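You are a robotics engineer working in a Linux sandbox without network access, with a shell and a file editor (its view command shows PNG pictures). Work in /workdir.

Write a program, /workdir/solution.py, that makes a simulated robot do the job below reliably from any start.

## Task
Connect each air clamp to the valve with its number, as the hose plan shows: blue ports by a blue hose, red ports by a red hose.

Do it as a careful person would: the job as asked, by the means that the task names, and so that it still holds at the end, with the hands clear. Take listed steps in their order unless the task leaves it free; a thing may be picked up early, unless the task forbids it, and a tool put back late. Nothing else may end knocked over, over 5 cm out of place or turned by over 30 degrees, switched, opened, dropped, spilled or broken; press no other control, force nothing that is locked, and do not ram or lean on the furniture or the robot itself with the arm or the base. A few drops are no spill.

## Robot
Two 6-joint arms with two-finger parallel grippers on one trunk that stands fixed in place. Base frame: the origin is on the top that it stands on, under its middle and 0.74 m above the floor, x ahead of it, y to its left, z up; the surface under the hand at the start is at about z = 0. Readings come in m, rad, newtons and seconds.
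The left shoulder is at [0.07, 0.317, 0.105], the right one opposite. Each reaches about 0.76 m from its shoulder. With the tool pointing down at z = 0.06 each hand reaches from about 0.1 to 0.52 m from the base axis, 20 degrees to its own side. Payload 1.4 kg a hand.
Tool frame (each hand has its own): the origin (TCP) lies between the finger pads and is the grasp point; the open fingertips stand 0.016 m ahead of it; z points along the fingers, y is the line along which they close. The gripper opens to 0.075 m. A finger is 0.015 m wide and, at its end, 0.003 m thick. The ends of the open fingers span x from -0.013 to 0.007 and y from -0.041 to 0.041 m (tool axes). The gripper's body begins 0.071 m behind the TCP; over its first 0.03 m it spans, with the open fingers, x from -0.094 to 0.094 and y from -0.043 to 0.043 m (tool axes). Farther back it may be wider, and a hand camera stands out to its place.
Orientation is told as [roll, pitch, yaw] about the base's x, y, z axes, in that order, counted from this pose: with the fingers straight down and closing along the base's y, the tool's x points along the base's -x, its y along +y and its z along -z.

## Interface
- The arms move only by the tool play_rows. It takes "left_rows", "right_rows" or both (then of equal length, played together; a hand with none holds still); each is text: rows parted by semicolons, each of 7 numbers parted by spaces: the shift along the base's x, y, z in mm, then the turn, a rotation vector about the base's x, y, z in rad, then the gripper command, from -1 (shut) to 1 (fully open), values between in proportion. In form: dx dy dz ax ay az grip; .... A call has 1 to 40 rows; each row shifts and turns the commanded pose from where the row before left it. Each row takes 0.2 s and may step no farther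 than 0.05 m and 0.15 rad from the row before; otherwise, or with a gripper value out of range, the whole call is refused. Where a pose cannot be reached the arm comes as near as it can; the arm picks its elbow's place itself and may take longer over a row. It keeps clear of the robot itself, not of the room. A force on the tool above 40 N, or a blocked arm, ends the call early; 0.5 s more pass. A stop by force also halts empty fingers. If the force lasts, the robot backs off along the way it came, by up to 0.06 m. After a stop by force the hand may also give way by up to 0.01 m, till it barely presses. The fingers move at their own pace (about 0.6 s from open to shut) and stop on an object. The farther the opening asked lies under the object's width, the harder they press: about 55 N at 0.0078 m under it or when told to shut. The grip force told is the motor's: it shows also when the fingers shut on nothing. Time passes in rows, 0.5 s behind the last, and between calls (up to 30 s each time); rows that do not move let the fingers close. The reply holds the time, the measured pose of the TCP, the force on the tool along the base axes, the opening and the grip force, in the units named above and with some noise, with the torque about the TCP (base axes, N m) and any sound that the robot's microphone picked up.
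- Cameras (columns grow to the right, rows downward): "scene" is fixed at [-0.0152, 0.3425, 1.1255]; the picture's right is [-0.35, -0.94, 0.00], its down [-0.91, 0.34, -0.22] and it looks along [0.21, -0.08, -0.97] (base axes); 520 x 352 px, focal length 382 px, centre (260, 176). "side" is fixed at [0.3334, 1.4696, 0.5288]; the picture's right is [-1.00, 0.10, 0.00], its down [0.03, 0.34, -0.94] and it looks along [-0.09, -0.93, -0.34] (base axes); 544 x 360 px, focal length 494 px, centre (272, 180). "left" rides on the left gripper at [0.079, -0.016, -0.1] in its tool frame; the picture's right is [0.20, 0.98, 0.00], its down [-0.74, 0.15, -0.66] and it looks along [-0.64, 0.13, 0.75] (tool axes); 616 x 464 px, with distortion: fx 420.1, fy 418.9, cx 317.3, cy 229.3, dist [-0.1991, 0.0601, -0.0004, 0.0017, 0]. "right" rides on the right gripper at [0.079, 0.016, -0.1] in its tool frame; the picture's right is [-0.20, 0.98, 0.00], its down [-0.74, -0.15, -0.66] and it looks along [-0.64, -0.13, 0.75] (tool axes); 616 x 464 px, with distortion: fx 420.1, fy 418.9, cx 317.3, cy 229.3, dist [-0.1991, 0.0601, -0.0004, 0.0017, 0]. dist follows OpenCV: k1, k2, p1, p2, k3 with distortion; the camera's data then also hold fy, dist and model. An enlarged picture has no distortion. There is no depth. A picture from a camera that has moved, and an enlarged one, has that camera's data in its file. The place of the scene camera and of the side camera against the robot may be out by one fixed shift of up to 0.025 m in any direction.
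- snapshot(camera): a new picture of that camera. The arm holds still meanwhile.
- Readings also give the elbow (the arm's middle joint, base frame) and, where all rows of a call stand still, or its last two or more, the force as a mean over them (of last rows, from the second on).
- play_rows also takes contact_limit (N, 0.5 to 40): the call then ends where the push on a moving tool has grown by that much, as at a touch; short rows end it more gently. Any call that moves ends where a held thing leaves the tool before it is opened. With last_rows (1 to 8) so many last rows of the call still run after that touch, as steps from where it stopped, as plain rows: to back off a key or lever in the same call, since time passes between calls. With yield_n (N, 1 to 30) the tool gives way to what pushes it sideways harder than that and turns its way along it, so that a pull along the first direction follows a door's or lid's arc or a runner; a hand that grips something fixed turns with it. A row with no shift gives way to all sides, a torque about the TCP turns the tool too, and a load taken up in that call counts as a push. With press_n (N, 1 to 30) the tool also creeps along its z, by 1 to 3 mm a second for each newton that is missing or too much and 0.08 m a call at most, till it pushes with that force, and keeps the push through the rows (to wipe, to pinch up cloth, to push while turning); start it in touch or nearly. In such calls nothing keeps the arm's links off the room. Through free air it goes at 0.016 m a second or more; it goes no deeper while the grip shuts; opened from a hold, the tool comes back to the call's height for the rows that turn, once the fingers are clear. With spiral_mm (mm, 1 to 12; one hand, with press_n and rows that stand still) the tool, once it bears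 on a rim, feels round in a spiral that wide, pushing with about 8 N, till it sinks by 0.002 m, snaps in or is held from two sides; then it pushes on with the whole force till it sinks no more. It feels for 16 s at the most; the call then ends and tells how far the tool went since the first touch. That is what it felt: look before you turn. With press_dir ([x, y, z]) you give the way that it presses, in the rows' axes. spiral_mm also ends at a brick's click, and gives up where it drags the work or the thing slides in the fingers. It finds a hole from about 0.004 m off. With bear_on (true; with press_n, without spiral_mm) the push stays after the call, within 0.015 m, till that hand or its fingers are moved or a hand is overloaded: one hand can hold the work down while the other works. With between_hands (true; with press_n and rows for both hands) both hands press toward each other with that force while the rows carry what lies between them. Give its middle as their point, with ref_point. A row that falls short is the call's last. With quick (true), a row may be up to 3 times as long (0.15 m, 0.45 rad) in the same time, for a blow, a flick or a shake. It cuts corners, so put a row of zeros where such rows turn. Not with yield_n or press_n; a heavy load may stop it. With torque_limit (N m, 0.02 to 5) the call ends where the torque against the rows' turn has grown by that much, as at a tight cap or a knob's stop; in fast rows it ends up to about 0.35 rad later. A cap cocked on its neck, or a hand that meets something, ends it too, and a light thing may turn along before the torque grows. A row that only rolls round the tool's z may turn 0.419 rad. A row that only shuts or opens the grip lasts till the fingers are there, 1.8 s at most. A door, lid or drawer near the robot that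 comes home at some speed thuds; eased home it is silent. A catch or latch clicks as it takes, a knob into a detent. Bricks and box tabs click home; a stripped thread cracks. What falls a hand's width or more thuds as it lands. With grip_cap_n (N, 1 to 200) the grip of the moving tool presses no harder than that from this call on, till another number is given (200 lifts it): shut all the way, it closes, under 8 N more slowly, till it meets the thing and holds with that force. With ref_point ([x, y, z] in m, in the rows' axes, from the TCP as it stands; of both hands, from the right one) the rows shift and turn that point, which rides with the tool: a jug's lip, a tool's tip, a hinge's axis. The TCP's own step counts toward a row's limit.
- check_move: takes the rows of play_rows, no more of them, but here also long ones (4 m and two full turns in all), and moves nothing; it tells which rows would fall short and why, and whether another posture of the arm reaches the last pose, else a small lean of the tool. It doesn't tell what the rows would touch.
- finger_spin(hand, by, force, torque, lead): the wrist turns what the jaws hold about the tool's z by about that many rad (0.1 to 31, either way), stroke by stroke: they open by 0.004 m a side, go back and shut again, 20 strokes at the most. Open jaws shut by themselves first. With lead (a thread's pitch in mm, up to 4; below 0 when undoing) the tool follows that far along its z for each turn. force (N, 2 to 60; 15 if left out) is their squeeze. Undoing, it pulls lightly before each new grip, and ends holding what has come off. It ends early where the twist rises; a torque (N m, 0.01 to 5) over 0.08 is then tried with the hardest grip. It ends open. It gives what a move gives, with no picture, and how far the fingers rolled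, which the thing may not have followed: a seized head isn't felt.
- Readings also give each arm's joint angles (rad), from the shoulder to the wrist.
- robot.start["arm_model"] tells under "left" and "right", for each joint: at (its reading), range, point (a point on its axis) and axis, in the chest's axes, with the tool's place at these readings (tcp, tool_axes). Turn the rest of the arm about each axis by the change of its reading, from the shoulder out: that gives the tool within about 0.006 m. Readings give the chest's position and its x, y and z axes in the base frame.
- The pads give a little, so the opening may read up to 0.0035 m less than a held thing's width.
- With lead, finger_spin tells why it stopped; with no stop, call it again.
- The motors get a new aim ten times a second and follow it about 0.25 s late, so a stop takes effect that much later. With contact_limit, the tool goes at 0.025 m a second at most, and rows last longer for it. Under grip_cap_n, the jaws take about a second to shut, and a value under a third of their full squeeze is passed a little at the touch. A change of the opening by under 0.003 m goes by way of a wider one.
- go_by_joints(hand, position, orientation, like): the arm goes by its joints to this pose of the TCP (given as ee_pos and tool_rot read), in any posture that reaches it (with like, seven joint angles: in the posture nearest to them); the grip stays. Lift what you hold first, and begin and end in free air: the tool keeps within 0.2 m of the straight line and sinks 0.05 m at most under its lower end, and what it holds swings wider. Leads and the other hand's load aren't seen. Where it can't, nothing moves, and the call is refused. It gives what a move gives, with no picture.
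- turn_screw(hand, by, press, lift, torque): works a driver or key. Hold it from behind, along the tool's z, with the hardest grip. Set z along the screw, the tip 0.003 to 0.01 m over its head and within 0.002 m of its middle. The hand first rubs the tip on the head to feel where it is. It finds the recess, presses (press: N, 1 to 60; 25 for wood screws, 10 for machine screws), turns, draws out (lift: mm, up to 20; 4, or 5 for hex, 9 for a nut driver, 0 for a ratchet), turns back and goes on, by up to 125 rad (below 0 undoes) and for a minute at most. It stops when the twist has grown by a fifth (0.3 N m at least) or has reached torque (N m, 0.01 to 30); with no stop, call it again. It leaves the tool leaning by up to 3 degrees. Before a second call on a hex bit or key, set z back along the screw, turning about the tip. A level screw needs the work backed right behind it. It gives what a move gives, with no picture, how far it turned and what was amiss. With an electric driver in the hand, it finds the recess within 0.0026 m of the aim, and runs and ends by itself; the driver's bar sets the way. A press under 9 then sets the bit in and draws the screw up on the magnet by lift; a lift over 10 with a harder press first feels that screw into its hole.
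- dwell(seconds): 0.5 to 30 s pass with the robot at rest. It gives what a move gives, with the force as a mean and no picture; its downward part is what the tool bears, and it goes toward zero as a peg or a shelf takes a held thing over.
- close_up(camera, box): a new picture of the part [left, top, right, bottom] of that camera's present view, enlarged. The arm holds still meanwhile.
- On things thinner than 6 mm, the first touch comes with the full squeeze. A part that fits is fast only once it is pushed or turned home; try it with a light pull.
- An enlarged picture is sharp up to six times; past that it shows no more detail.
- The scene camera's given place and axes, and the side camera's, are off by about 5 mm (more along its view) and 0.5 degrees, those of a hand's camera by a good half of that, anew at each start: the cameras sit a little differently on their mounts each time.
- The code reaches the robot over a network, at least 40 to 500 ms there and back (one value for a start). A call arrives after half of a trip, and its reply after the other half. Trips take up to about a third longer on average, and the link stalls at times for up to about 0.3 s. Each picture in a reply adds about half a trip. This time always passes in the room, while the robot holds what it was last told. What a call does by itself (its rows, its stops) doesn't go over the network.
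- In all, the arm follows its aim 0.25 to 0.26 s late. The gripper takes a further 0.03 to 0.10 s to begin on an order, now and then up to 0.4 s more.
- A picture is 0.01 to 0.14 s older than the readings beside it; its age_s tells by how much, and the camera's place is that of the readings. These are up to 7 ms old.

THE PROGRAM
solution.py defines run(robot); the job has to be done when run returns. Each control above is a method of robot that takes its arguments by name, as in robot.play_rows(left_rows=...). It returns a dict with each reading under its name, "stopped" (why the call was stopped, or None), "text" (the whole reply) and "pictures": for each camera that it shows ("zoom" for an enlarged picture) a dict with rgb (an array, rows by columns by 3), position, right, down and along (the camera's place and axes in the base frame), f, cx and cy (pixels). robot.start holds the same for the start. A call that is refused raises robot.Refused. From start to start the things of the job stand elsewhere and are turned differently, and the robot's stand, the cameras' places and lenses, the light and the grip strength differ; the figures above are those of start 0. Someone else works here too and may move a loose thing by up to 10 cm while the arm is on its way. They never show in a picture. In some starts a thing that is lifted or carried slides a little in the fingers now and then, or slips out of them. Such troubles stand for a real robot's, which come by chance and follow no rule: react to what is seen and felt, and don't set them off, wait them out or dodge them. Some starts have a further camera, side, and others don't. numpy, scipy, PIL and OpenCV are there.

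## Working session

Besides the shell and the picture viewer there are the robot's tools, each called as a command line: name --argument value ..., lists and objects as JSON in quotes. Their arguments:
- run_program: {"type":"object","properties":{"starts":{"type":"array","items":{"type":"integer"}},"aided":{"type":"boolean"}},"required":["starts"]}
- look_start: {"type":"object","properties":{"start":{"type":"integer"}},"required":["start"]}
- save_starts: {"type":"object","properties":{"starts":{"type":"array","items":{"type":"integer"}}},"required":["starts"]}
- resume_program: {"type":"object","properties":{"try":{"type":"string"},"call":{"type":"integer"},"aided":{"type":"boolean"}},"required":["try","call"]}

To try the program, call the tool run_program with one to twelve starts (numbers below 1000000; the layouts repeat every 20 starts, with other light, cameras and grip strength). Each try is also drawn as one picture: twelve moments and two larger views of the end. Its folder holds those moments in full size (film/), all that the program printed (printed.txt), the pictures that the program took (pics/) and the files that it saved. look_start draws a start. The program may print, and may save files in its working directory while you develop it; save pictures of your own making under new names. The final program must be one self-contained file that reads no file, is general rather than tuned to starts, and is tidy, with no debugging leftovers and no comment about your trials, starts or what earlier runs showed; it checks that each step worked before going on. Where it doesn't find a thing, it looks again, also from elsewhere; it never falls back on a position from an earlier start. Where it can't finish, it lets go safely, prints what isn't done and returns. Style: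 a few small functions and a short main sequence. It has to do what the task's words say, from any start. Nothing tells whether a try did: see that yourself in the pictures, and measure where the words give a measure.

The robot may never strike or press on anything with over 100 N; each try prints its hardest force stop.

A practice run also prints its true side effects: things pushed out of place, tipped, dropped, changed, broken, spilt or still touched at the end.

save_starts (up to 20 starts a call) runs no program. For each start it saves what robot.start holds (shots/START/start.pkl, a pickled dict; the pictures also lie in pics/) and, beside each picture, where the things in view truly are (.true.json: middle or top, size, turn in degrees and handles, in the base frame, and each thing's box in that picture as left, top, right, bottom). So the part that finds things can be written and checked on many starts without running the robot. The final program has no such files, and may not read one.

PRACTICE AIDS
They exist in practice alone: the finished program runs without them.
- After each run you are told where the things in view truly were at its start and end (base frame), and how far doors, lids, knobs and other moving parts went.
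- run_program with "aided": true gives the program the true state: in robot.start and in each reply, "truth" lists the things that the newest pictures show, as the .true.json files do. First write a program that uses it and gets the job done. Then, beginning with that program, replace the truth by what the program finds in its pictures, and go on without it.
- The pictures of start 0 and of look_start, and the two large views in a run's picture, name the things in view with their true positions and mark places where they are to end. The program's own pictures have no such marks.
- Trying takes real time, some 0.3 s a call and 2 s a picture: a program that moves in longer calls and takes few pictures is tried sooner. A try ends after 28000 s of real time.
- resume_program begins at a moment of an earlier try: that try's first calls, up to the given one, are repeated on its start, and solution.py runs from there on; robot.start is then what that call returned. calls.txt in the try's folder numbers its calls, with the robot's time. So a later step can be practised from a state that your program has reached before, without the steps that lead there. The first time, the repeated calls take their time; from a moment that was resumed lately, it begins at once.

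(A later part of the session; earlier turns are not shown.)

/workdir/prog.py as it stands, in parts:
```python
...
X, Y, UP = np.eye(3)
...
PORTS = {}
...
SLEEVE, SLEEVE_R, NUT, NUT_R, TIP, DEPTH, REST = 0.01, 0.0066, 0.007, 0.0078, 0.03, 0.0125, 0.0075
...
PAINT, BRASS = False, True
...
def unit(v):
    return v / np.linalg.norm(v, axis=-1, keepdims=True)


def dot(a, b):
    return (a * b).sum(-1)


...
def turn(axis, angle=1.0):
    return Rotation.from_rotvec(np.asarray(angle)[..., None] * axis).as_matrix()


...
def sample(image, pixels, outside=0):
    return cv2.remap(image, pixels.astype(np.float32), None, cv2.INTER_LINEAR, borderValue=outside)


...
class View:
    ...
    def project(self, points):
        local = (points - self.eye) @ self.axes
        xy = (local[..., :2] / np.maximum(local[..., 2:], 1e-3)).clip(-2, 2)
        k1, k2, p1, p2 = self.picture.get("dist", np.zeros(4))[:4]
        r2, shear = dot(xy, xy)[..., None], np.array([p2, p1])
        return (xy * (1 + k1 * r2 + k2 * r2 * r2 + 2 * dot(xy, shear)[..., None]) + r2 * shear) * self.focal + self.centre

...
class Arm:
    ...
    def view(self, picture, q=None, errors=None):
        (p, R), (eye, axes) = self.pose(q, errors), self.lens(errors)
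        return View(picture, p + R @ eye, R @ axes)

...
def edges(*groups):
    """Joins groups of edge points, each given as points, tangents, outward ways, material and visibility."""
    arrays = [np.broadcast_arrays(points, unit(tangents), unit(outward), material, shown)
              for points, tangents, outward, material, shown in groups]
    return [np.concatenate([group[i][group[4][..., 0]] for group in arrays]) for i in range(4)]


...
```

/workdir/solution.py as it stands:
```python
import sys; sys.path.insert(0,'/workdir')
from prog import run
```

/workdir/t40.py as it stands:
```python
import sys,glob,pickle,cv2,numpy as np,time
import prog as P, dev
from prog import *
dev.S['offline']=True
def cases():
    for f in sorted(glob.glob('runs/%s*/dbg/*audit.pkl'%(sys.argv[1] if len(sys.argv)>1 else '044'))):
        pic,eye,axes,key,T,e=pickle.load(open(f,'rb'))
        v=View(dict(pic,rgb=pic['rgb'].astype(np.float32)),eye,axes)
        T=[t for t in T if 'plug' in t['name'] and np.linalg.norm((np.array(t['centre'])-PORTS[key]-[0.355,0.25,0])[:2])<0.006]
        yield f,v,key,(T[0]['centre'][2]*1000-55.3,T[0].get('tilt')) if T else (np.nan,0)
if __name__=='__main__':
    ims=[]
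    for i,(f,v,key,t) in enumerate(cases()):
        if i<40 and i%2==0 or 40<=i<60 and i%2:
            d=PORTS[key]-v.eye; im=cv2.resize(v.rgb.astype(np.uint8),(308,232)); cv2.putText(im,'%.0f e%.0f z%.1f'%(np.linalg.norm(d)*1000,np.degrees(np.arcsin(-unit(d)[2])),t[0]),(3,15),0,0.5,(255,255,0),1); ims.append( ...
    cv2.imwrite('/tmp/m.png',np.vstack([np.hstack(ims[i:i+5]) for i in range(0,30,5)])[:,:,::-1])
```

View /tmp/m.png

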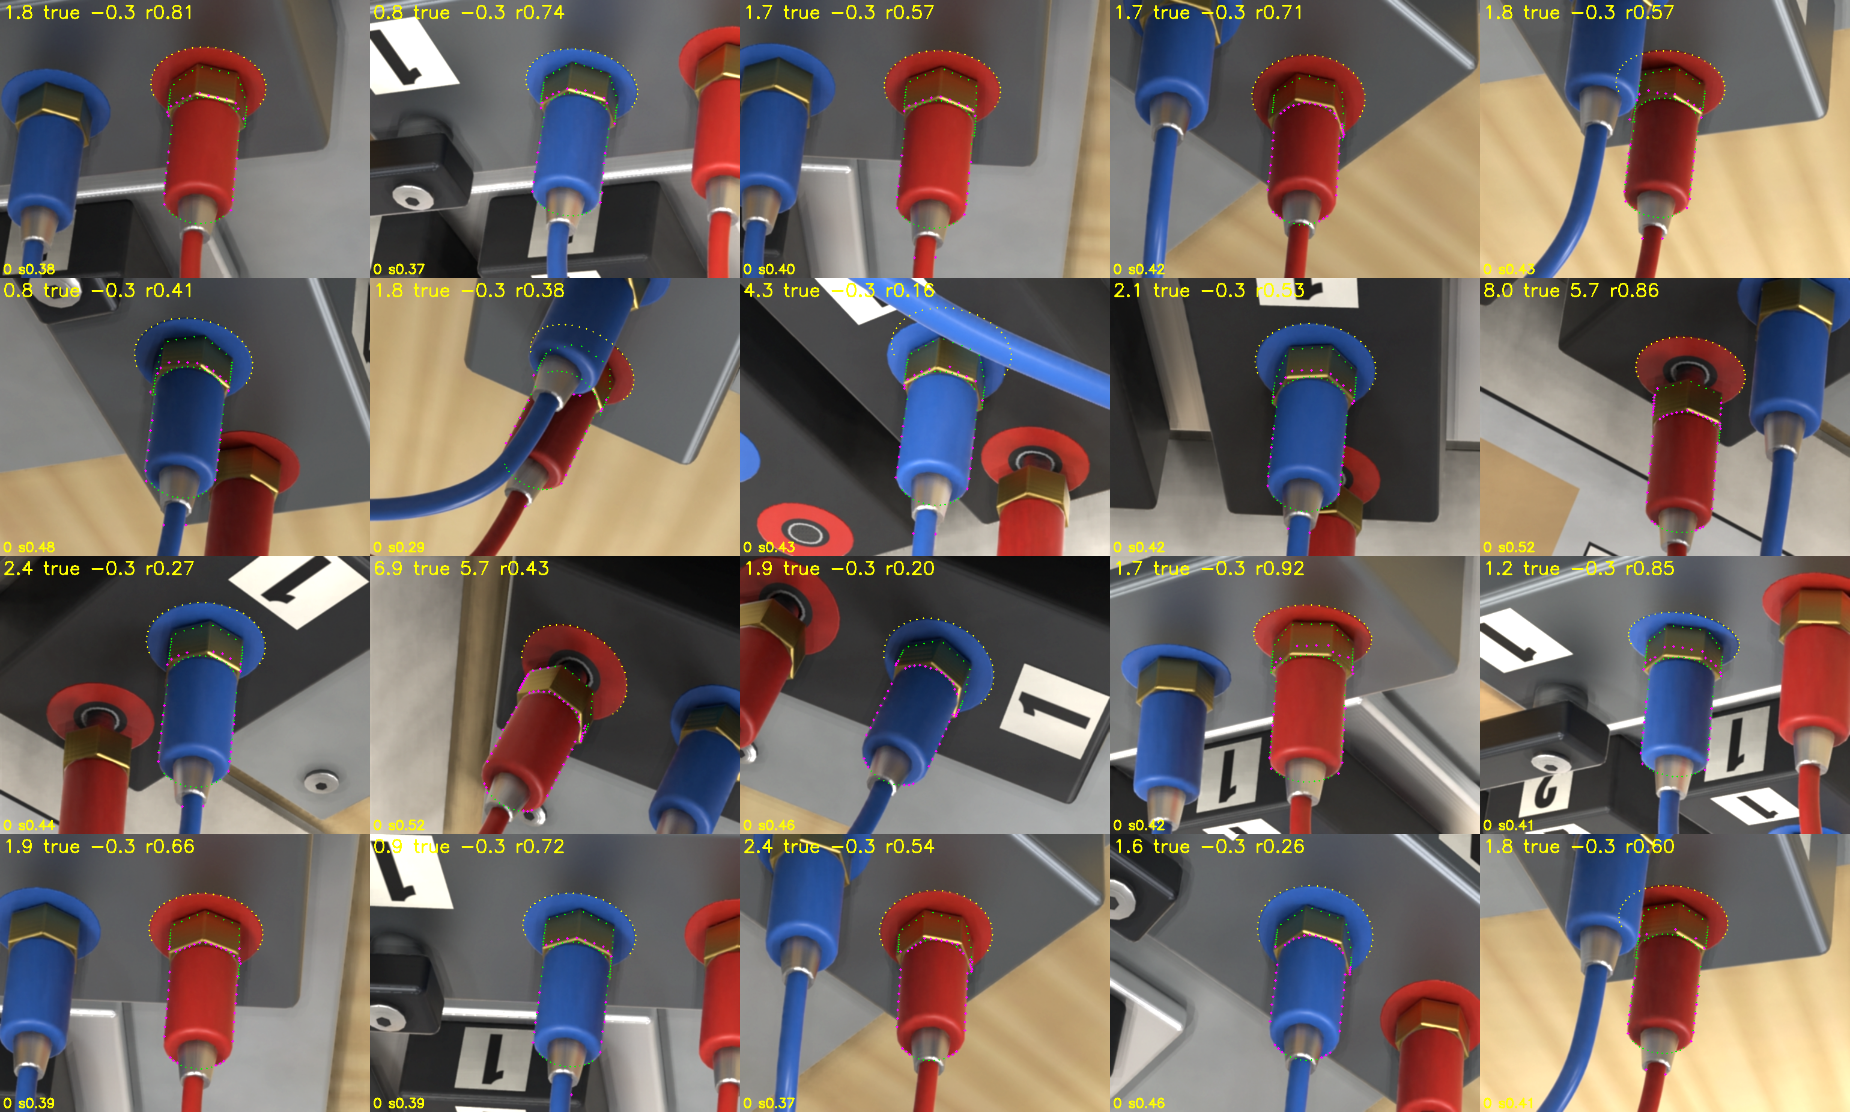

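```bash
cd /workdir && cat > t42.py <<'EOF'
from t40 import *
def edge_map(view, colour, places, *groups):
    points, tangents, outward, _ = edges(*groups)
    normals = unit(np.cross(tangents, view.eye - places[0, 0]))
    normals *= 0.0004 * np.sign(dot(normals, outward))[:, None]
    paint = view.rgb @ np.float32([1, -1, 0] if colour == "red" else [-1, 0, 1])
    inner, outer = (sample(paint, view.project(places.reshape(-1, 1, 3) + points + way * normals)) for way in (-1, 1))
    return np.tanh((inner - outer) / (np.percentile(paint, 99.5) + 20) / SC).mean(1).reshape(places.shape[:2])
SC=0.4
def rise(view, key, use=(0,1,2,3)):
    front = unit((view.eye - PORTS[key]) * [1, 1, 0])
    z, x = np.mgrid[-0.012:0.022:0.00025, -0.009:0.009:0.0004]
    places = PORTS[key] + z[..., None] * UP + x[..., None] * np.cross(UP, front)
    rim, arc, sides = (turn(UP, np.linspace(-half, half, n)) @ front for half, n in ((1.9, 30), (1.1, 12), (np.pi / 2, 2)))
    ring = edge_map(view, key[2], places, (0.0115 * rim, np.cross(UP, rim), rim, PAINT, True))
    G=[(NUT_R*0.93 * arc - (SLEEVE + NUT) * UP, np.cross(UP, arc), UP, PAINT, True),
       (SLEEVE_R * arc - SLEEVE * UP, np.cross(UP, arc), -UP, PAINT, True),
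       (SLEEVE_R * sides[:, None] + np.linspace(-0.006, 0.008, 5)[:, None] * UP, UP, sides[:, None], PAINT, True),
       (-0.0062 * arc + SLEEVE * UP, np.cross(UP, arc), UP, PAINT, np.abs(arc@front)[:,None]<0.8)]
    plug = ndimage.maximum_filter(edge_map(view, key[2], places + (TIP - DEPTH) * UP, *[G[i] for i in use]), (1, 3))
    gaps = np.arange(-6, 40)
    both = np.array([ring + np.roll(plug, -gap, 0) for gap in gaps])
    k, j, i = np.unravel_index(both.argmax(), both.shape)
    im=(view.rgb*1.3).clip(0,255).astype(np.uint8).copy()
    for p in view.project(places[j,i]+0.0115*rim): cv2.circle(im,tuple(int(v) for v in p.round()),2,(255,255,0),-1)
    for p in view.project(places[j,i]+(TIP-DEPTH+gaps[k]*0.00025)*UP+edges(*[G[i] for i in use])[0]): cv2.circle(im,tuple(int(v) for v in p.round()),2,(0,255,0),-1)
    return gaps[k] * 0.00025, ring[j, i], both[k, j, i] - ring[j, i], im
if __name__=='__main__':
  C=list(cases())
  for use in ((0,2),(1,2),(1,2,3),(0,1,2),(0,1,2,3)):
    bad=[];E=[];t0=time.time()
    for f,v,key,t in C:
        gap,sight,s,im=rise(v,key,use); err=gap*1000-t[0]; E.append((err,s,sight,t[0],t[1] or 0,key[2]=='red'))
        cv2.putText(im,'%.1f true %.1f r%.2f p%.2f'%(gap*1000,t[0],sight,s),(5,30),0,1,(255,255,0),2); bad.append(cv2.resize(im,(370,278)))
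    E=np.array(E); ok=np.isfinite(E[:,0]); print(use,'%.1fs'%(time.time()-t0),[np.percentile(E[ok&(E[:,5]==r),0],[0,5,25,50,75,95,100]) for r in (0,1)])
  print(np.percentile(E[ok],[0,5,25,50,75,95,100],axis=0)[:,1:3].T)
  bad=[bad[i] for i in np.argsort(-np.nan_to_num(np.abs(E[:,0]-np.nanmedian(E[:,0]))))[:10]]
  cv2.imwrite('/tmp/m.png',np.vstack([np.hstack(bad[i:i+5]) for i in range(0,len(bad),5)])[:,:,::-1])
EOF
python3 t42.py
```

```text
(0, 2) 9.4s [array([-6.95, -2.96, -0.45,  0.05,  0.3 ,  0.81,  1.8 ]), array([-5.2 , -4.71, -0.7 , -0.33, -0.2 ,  0.06,  2.55])]
(1, 2) 9.5s [array([-0.2 , -0.2 ,  0.3 ,  0.55,  0.8 ,  1.06,  1.55]), array([0.05, 0.05, 0.55, 0.8 , 1.05, 1.55, 1.8 ])]
(1, 2, 3) 10.8s [array([-0.45, -0.2 ,  0.3 ,  0.55,  0.8 ,  1.06,  1.55]), array([-0.2 , -0.2 ,  0.3 ,  0.55,  0.8 ,  1.3 ,  1.8 ])]
(0, 1, 2) 12.1s [array([-0.2 ,  0.05,  0.3 ,  0.55,  0.8 ,  1.06,  1.8 ]), array([-4.7 , -0.71,  0.05,  0.42,  0.8 ,  1.31,  1.8 ])]
(0, 1, 2, 3) 12.6s [array([-0.2 , -0.2 ,  0.3 ,  0.42,  0.8 ,  1.06,  1.8 ]), array([-4.7 , -0.45,  0.05,  0.3 ,  0.8 ,  1.06,  1.8 ])]
[[0.14 0.24 0.49 0.62 0.78 0.83 0.87]
 [0.34 0.39 0.83 0.91 0.93 0.95 0.95]]
```

View /tmp/m.png

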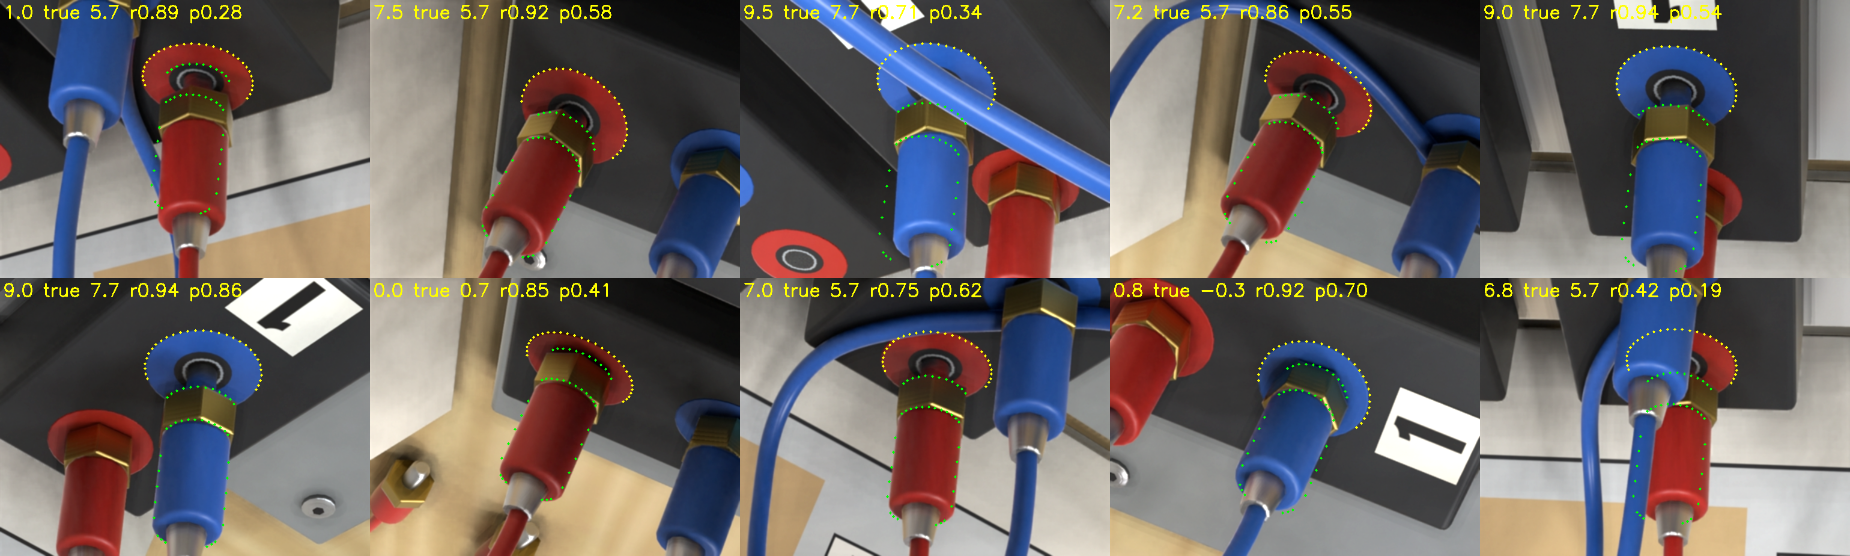

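```bash
cd /workdir && ls && wc -l src/* && cat build.sh && cat dev.py && cat ed.py
```

```text
__pycache__
aim.py
ba.py
ba2.py
ba3.py
build.sh
cal.py
cal2.py
crop.py
dev.py
ed.py
exp_audit.py
exp_latch.py
kin.py
last.sh
lg.sh
lib.py
limit.txt
mont.py
pf.py
pics
piv.py
prog.py
prog_old3.py
pv.py
refus.py
resume.txt
rs.py
runs
sag.py
sag2.py
shots
sm.py
solution.py
src
src_old1
src_old2
src_old3
src_old4
src_old5
src_old6
src_old7
st1.py
st2.py
st3.py
st4.py
st5.py
st6.py
st7.py
start0
t1.py
t10.py
t11.py
t12.py
t13.py
t14.py
t15.py
t16.py
t17.py
t18.py
t19.py
t2.py
t20.py
t21.py
t22.py
t23.py
t24.py
t25.py
t26.py
t27.py
t28.py
t29.py
t3.py
t30.py
t31.py
t32.py
t33.py
t34.py
t35.py
t36.py
t37.py
t4.py
t40.py
t41.py
t42.py
t5.py
t6.py
t7.py
t8.py
t9.py
tmp
tr.py
views.py
  355 src/a_core.py
  112 src/b_calib.py
  167 src/c_plugs.py
  434 src/d_steps.py
  101 src/z_main.py
 1169 total
#!/bin/bash
# build.sh [final]
cd /workdir
cat src/*.py > prog.py
if [ "$1" = final ]; then grep -v '#D$' prog.py > solution.py
else (echo "import sys; sys.path.insert(0,'/workdir')"; echo "from ${1:-prog} import run") > solution.py; fi
python3 -c "import prog"
"""development logging"""
import numpy as np, cv2, pickle, os, time
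np.set_printoptions(suppress=True,linewidth=200,precision=2)
S=dict(calls=0,t=0,truth=[],n=0)
def fmt(a):
    if isinstance(a,np.ndarray): return np.array2string(a,precision=2 if np.abs(a).max()<10 else 1,separator=' ')
    if isinstance(a,float): return '%.2f'%a
    return str(a)
def log(*a):
    with open('log.txt','a') as f: f.write('%4d %6.1f '%(S['calls'],S['t'])+' '.join(fmt(x) for x in a)+'\n')
def seen(arm,reply):
    S['calls']+=1; S['t']=reply.get('time',S['t'])
    if 'left_ee_pos' in reply: arm.note(reply)
    if 'heard' in reply['text']: log('HEARD',[l for l in reply['text'].split('\n') if 'heard' in l])
    S['truth']=reply.get('truth',[])
def played(arm,rows,options,r):
    S['calls']+=1; S['t']=r['time']; p,R=arm.pose()
    extra=[l[:140] for l in r['text'].split('\n') if not l.startswith(('time','stops so','stopped','left_','right_','chest','left joints'))]
    hd=np.degrees(np.arctan2(-R[0,1],R[1,1])); hd=(180+hd)%360
    log('   .',len(rows),'p',p*1000,'h%.0f b%.0f'%(hd,np.degrees(np.arcsin(R[2,0]))),'F',r['left_force'],'M',r['left_moment'],'w%.1f g%.0f'%(arm.width*1000,r['left_grip_force']),options or '',(r['stopped'] or '')[:90],' | '.join(extra))
def save(name,im):
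    os.makedirs('dbg',exist_ok=True); cv2.imwrite('dbg/%04d_%s.jpg'%(S['calls'],name),np.clip(im,0,255).astype(np.uint8)[:,:,::-1])
def dump(name,obj):
    os.makedirs('dbg',exist_ok=True); pickle.dump(obj,open('dbg/%04d_%s.pkl'%(S['calls'],name),'wb'))
def state(arm):
    pickle.dump({k:v for k,v in arm.__dict__.items() if k not in('robot','off')},open('state.pkl','wb'))
def drawfit(view,c,A,outline,support,name='fit'):
    im=np.clip(view.rgb*1.3,0,255).astype(np.uint8).copy()
    for p in view.project(c+outline((view.eye-c)@A)[0]@A.T): cv2.circle(im,tuple(int(v) for v in p.round()),1,(0,255,0),-1)
    for p in S.get('edges',[]) if S.get('offline') else []: cv2.circle(im,tuple(int(v) for v in p.round()),2,(255,0,255),-1)
    cv2.putText(im,'%d s%.2f'%(S['calls'],support),(5,im.shape[0]-8),0,0.7,(255,255,0),2)
    S['im']=im
    if not S.get('offline'): save(name,im)
def truth(arm,plug,held=False):
    T=[t for t in S['truth'] if 'plug' in t['name']]
    if not T: return ''
    c,a=plug.centre,plug.axis
    if held: p,R=arm.pose(); c,a=p+R@c,R@a
    e=arm.errors; k=np.array([[np.cos(e[15]),-np.sin(e[15]),0],[np.sin(e[15]),np.cos(e[15]),0],[0,0,1]]); w=k@c+e[12:15]
    t=min(T,key=lambda t:np.linalg.norm(t['centre']-w))
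    return 'TRUE %s yaw %s tilt %s | true-mine %s mine %s'%(t['centre'],t.get('yaw'),t.get('tilt'),fmt((t['centre']-w-0.0065*(k@a))*1000),'%.0f/%.0f'%(np.degrees(np.arctan2(a[1],a[0])+e[15])-90,np.degrees(np.arccos(-a[2]))))
def side(arm,wide=False):
    cams=S['cams']
    for name in (('side','scene') if wide else ('side',)):
        if name not in cams: continue
        c=cams[name]; X=(np.array([0,0,0.05]) if wide else arm.pose()[0])+arm.errors[12:15]; d=X-c['position']; z=d@c['along']
        u=np.array([d@c['right']/z*c['f']+c['cx'],d@c['down']/z*c['f']+c['cy']]); h=c['f']*(0.24 if wide else 0.06)/z; H,W=c['rgb'].shape[:2]
        box=[max(0,u[0]-1.5*h),max(0,u[1]-h),min(W,u[0]+1.5*h),min(H,u[1]+h)]
        try: r=arm.robot.close_up(camera=name,box=[int(b) for b in box])
        except Exception as e: continue
        S['calls']+=1; save(name+('W' if wide else ''),r['pictures']['zoom']['rgb'])
LIMIT=int(open('/workdir/limit.txt').read())
def checkpoint(arm,spares,key):
    log('=====',key); os.makedirs('ck',exist_ok=True)
    pickle.dump(({k:v for k,v in arm.__dict__.items() if k not in('robot','off')},spares,{k:S[k] for k in('calls','t','cams')}),open('ck/%04d.pkl'%S['calls'],'wb'))
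def resume(robot,Arm):
    d,spares,s=pickle.load(open('/workdir/'+open('/workdir/resume.txt').read().strip(),'rb')); arm=Arm.__new__(Arm); arm.__dict__.update(d); arm.robot=robot; S.update(s)
    return arm
def subset(arm,ORDER,key,other_end):
    if S['t']>TIME: return None
    if (FIRST,LIMIT)==(0,16): return key
    m=[k for k in ORDER[FIRST:LIMIT] if k not in arm.filled]
    return min(m,key=lambda k:other_end(k) not in arm.filled,default=None)
def true_plug(arm,near):
    """true sleeve centre (fixture frame), tilt; aided only"""
    if not S.get('aided'): return None
    r=arm.robot.snapshot(camera='left'); seen(arm,r); e=arm.errors; K=np.array([[np.cos(e[15]),-np.sin(e[15]),0],[np.sin(e[15]),np.cos(e[15]),0],[0,0,1]])
    T=[t for t in r['truth'] if 'plug' in t['name']]
    if not T: return None
    t=min(T,key=lambda t:np.linalg.norm(t['centre']-(K@near+e[12:15])))
    return '%s tilt %s'%(fmt((K.T@(t['centre']-e[12:15]))*1000),t['tilt'])

def followed(arm,path,reply,start):
    with open('moves.txt','a') as f: f.write(' '.join('%.5f'%v for v in (S['calls'],bool(reply['stopped']),start is not None,*path[0],*path[-2],*path[-1],*arm.q))+'\n')
def judge(arm,PORTS):
    if not S.get('aided') or LIMIT<8: return
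    T=[]
    for cam in ('scene','left'):
        T2=arm.robot.snapshot(camera=cam)['truth']
        if len(T2)>len(T): T=T2
    o=np.array([0.355,0.25,0]); hoses=[]
    for t in T:
        if t['name'].endswith('clamp hose'): hoses.append([t['name'][0]])
        elif 'plug' in t['name'] and hoses:
            c=np.array(t['centre']); k=min(PORTS,key=lambda k:np.linalg.norm(PORTS[k]+o-c)); d=np.linalg.norm((PORTS[k]+o-c)[:2])
            hoses[-1].append('%s%d%s:%.0f'%(k[0][0],k[1],k[2][0],c[2]*1000) if d<0.006 else '(%.0f,%.0f,%.0f)'%tuple((c-o)*1000))
    print(' | '.join(' '.join(h) for h in hoses))
def traced(arm,views,plug,course,ev,end,arrivals):
    best={}
    for m,c,e in arrivals:
        if e is not None: k=tuple((e.centre*1000).round()[:2]); best[k]=max(best.get(k,(-9,0)),(round(float(m),2),len(c)))
    log('trace',len(views),''.join('%d'%round(x) for x in ev[0][0]),'denied %.2f'%ev[1].mean(),'end',course[-1]*1000,' '.join('(%d,%d):%.2f/%d'%(*k,*v) for k,v in best.items()))
    ims=[]
    for v in views:
        im=v.rgb.clip(0,255).astype(np.uint8).copy()
        for i,(p,s) in enumerate(zip(v.project(course),ev[0][0])):
            cv2.circle(im,tuple(int(x) for x in p),2,(0,255,0) if s>1.5 else (255,255,0),-1)
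        ims.append(im)
    S['ims']=ims
    if S.get('offline'): return
    if len(views)>2: save('trace',np.hstack(ims))
    dump('trace',([(dict(v.picture,rgb=v.rgb.clip(0,255).astype(np.uint8)),v.eye,v.axes) for v in views[-1 if len(views)>2 else 0:]],plug,arm.loose,arm.unhidden>0.5))
TIME=0; FIRST=0
def sub(f,a,b,n=1):
    s=open(f).read(); assert s.count(a)>=1,(f,a); open(f,'w').write(s.replace(a,b,n))
def between(f,a,b,new):
    s=open(f).read(); i=s.index(a); j=s.index(b,i) if b else len(s); open(f,'w').write(s[:i]+new+s[j:])
A,B,C,D,Z=['/workdir/src/%s.py'%n for n in('a_core','b_calib','c_plugs','d_steps','z_main')]
```

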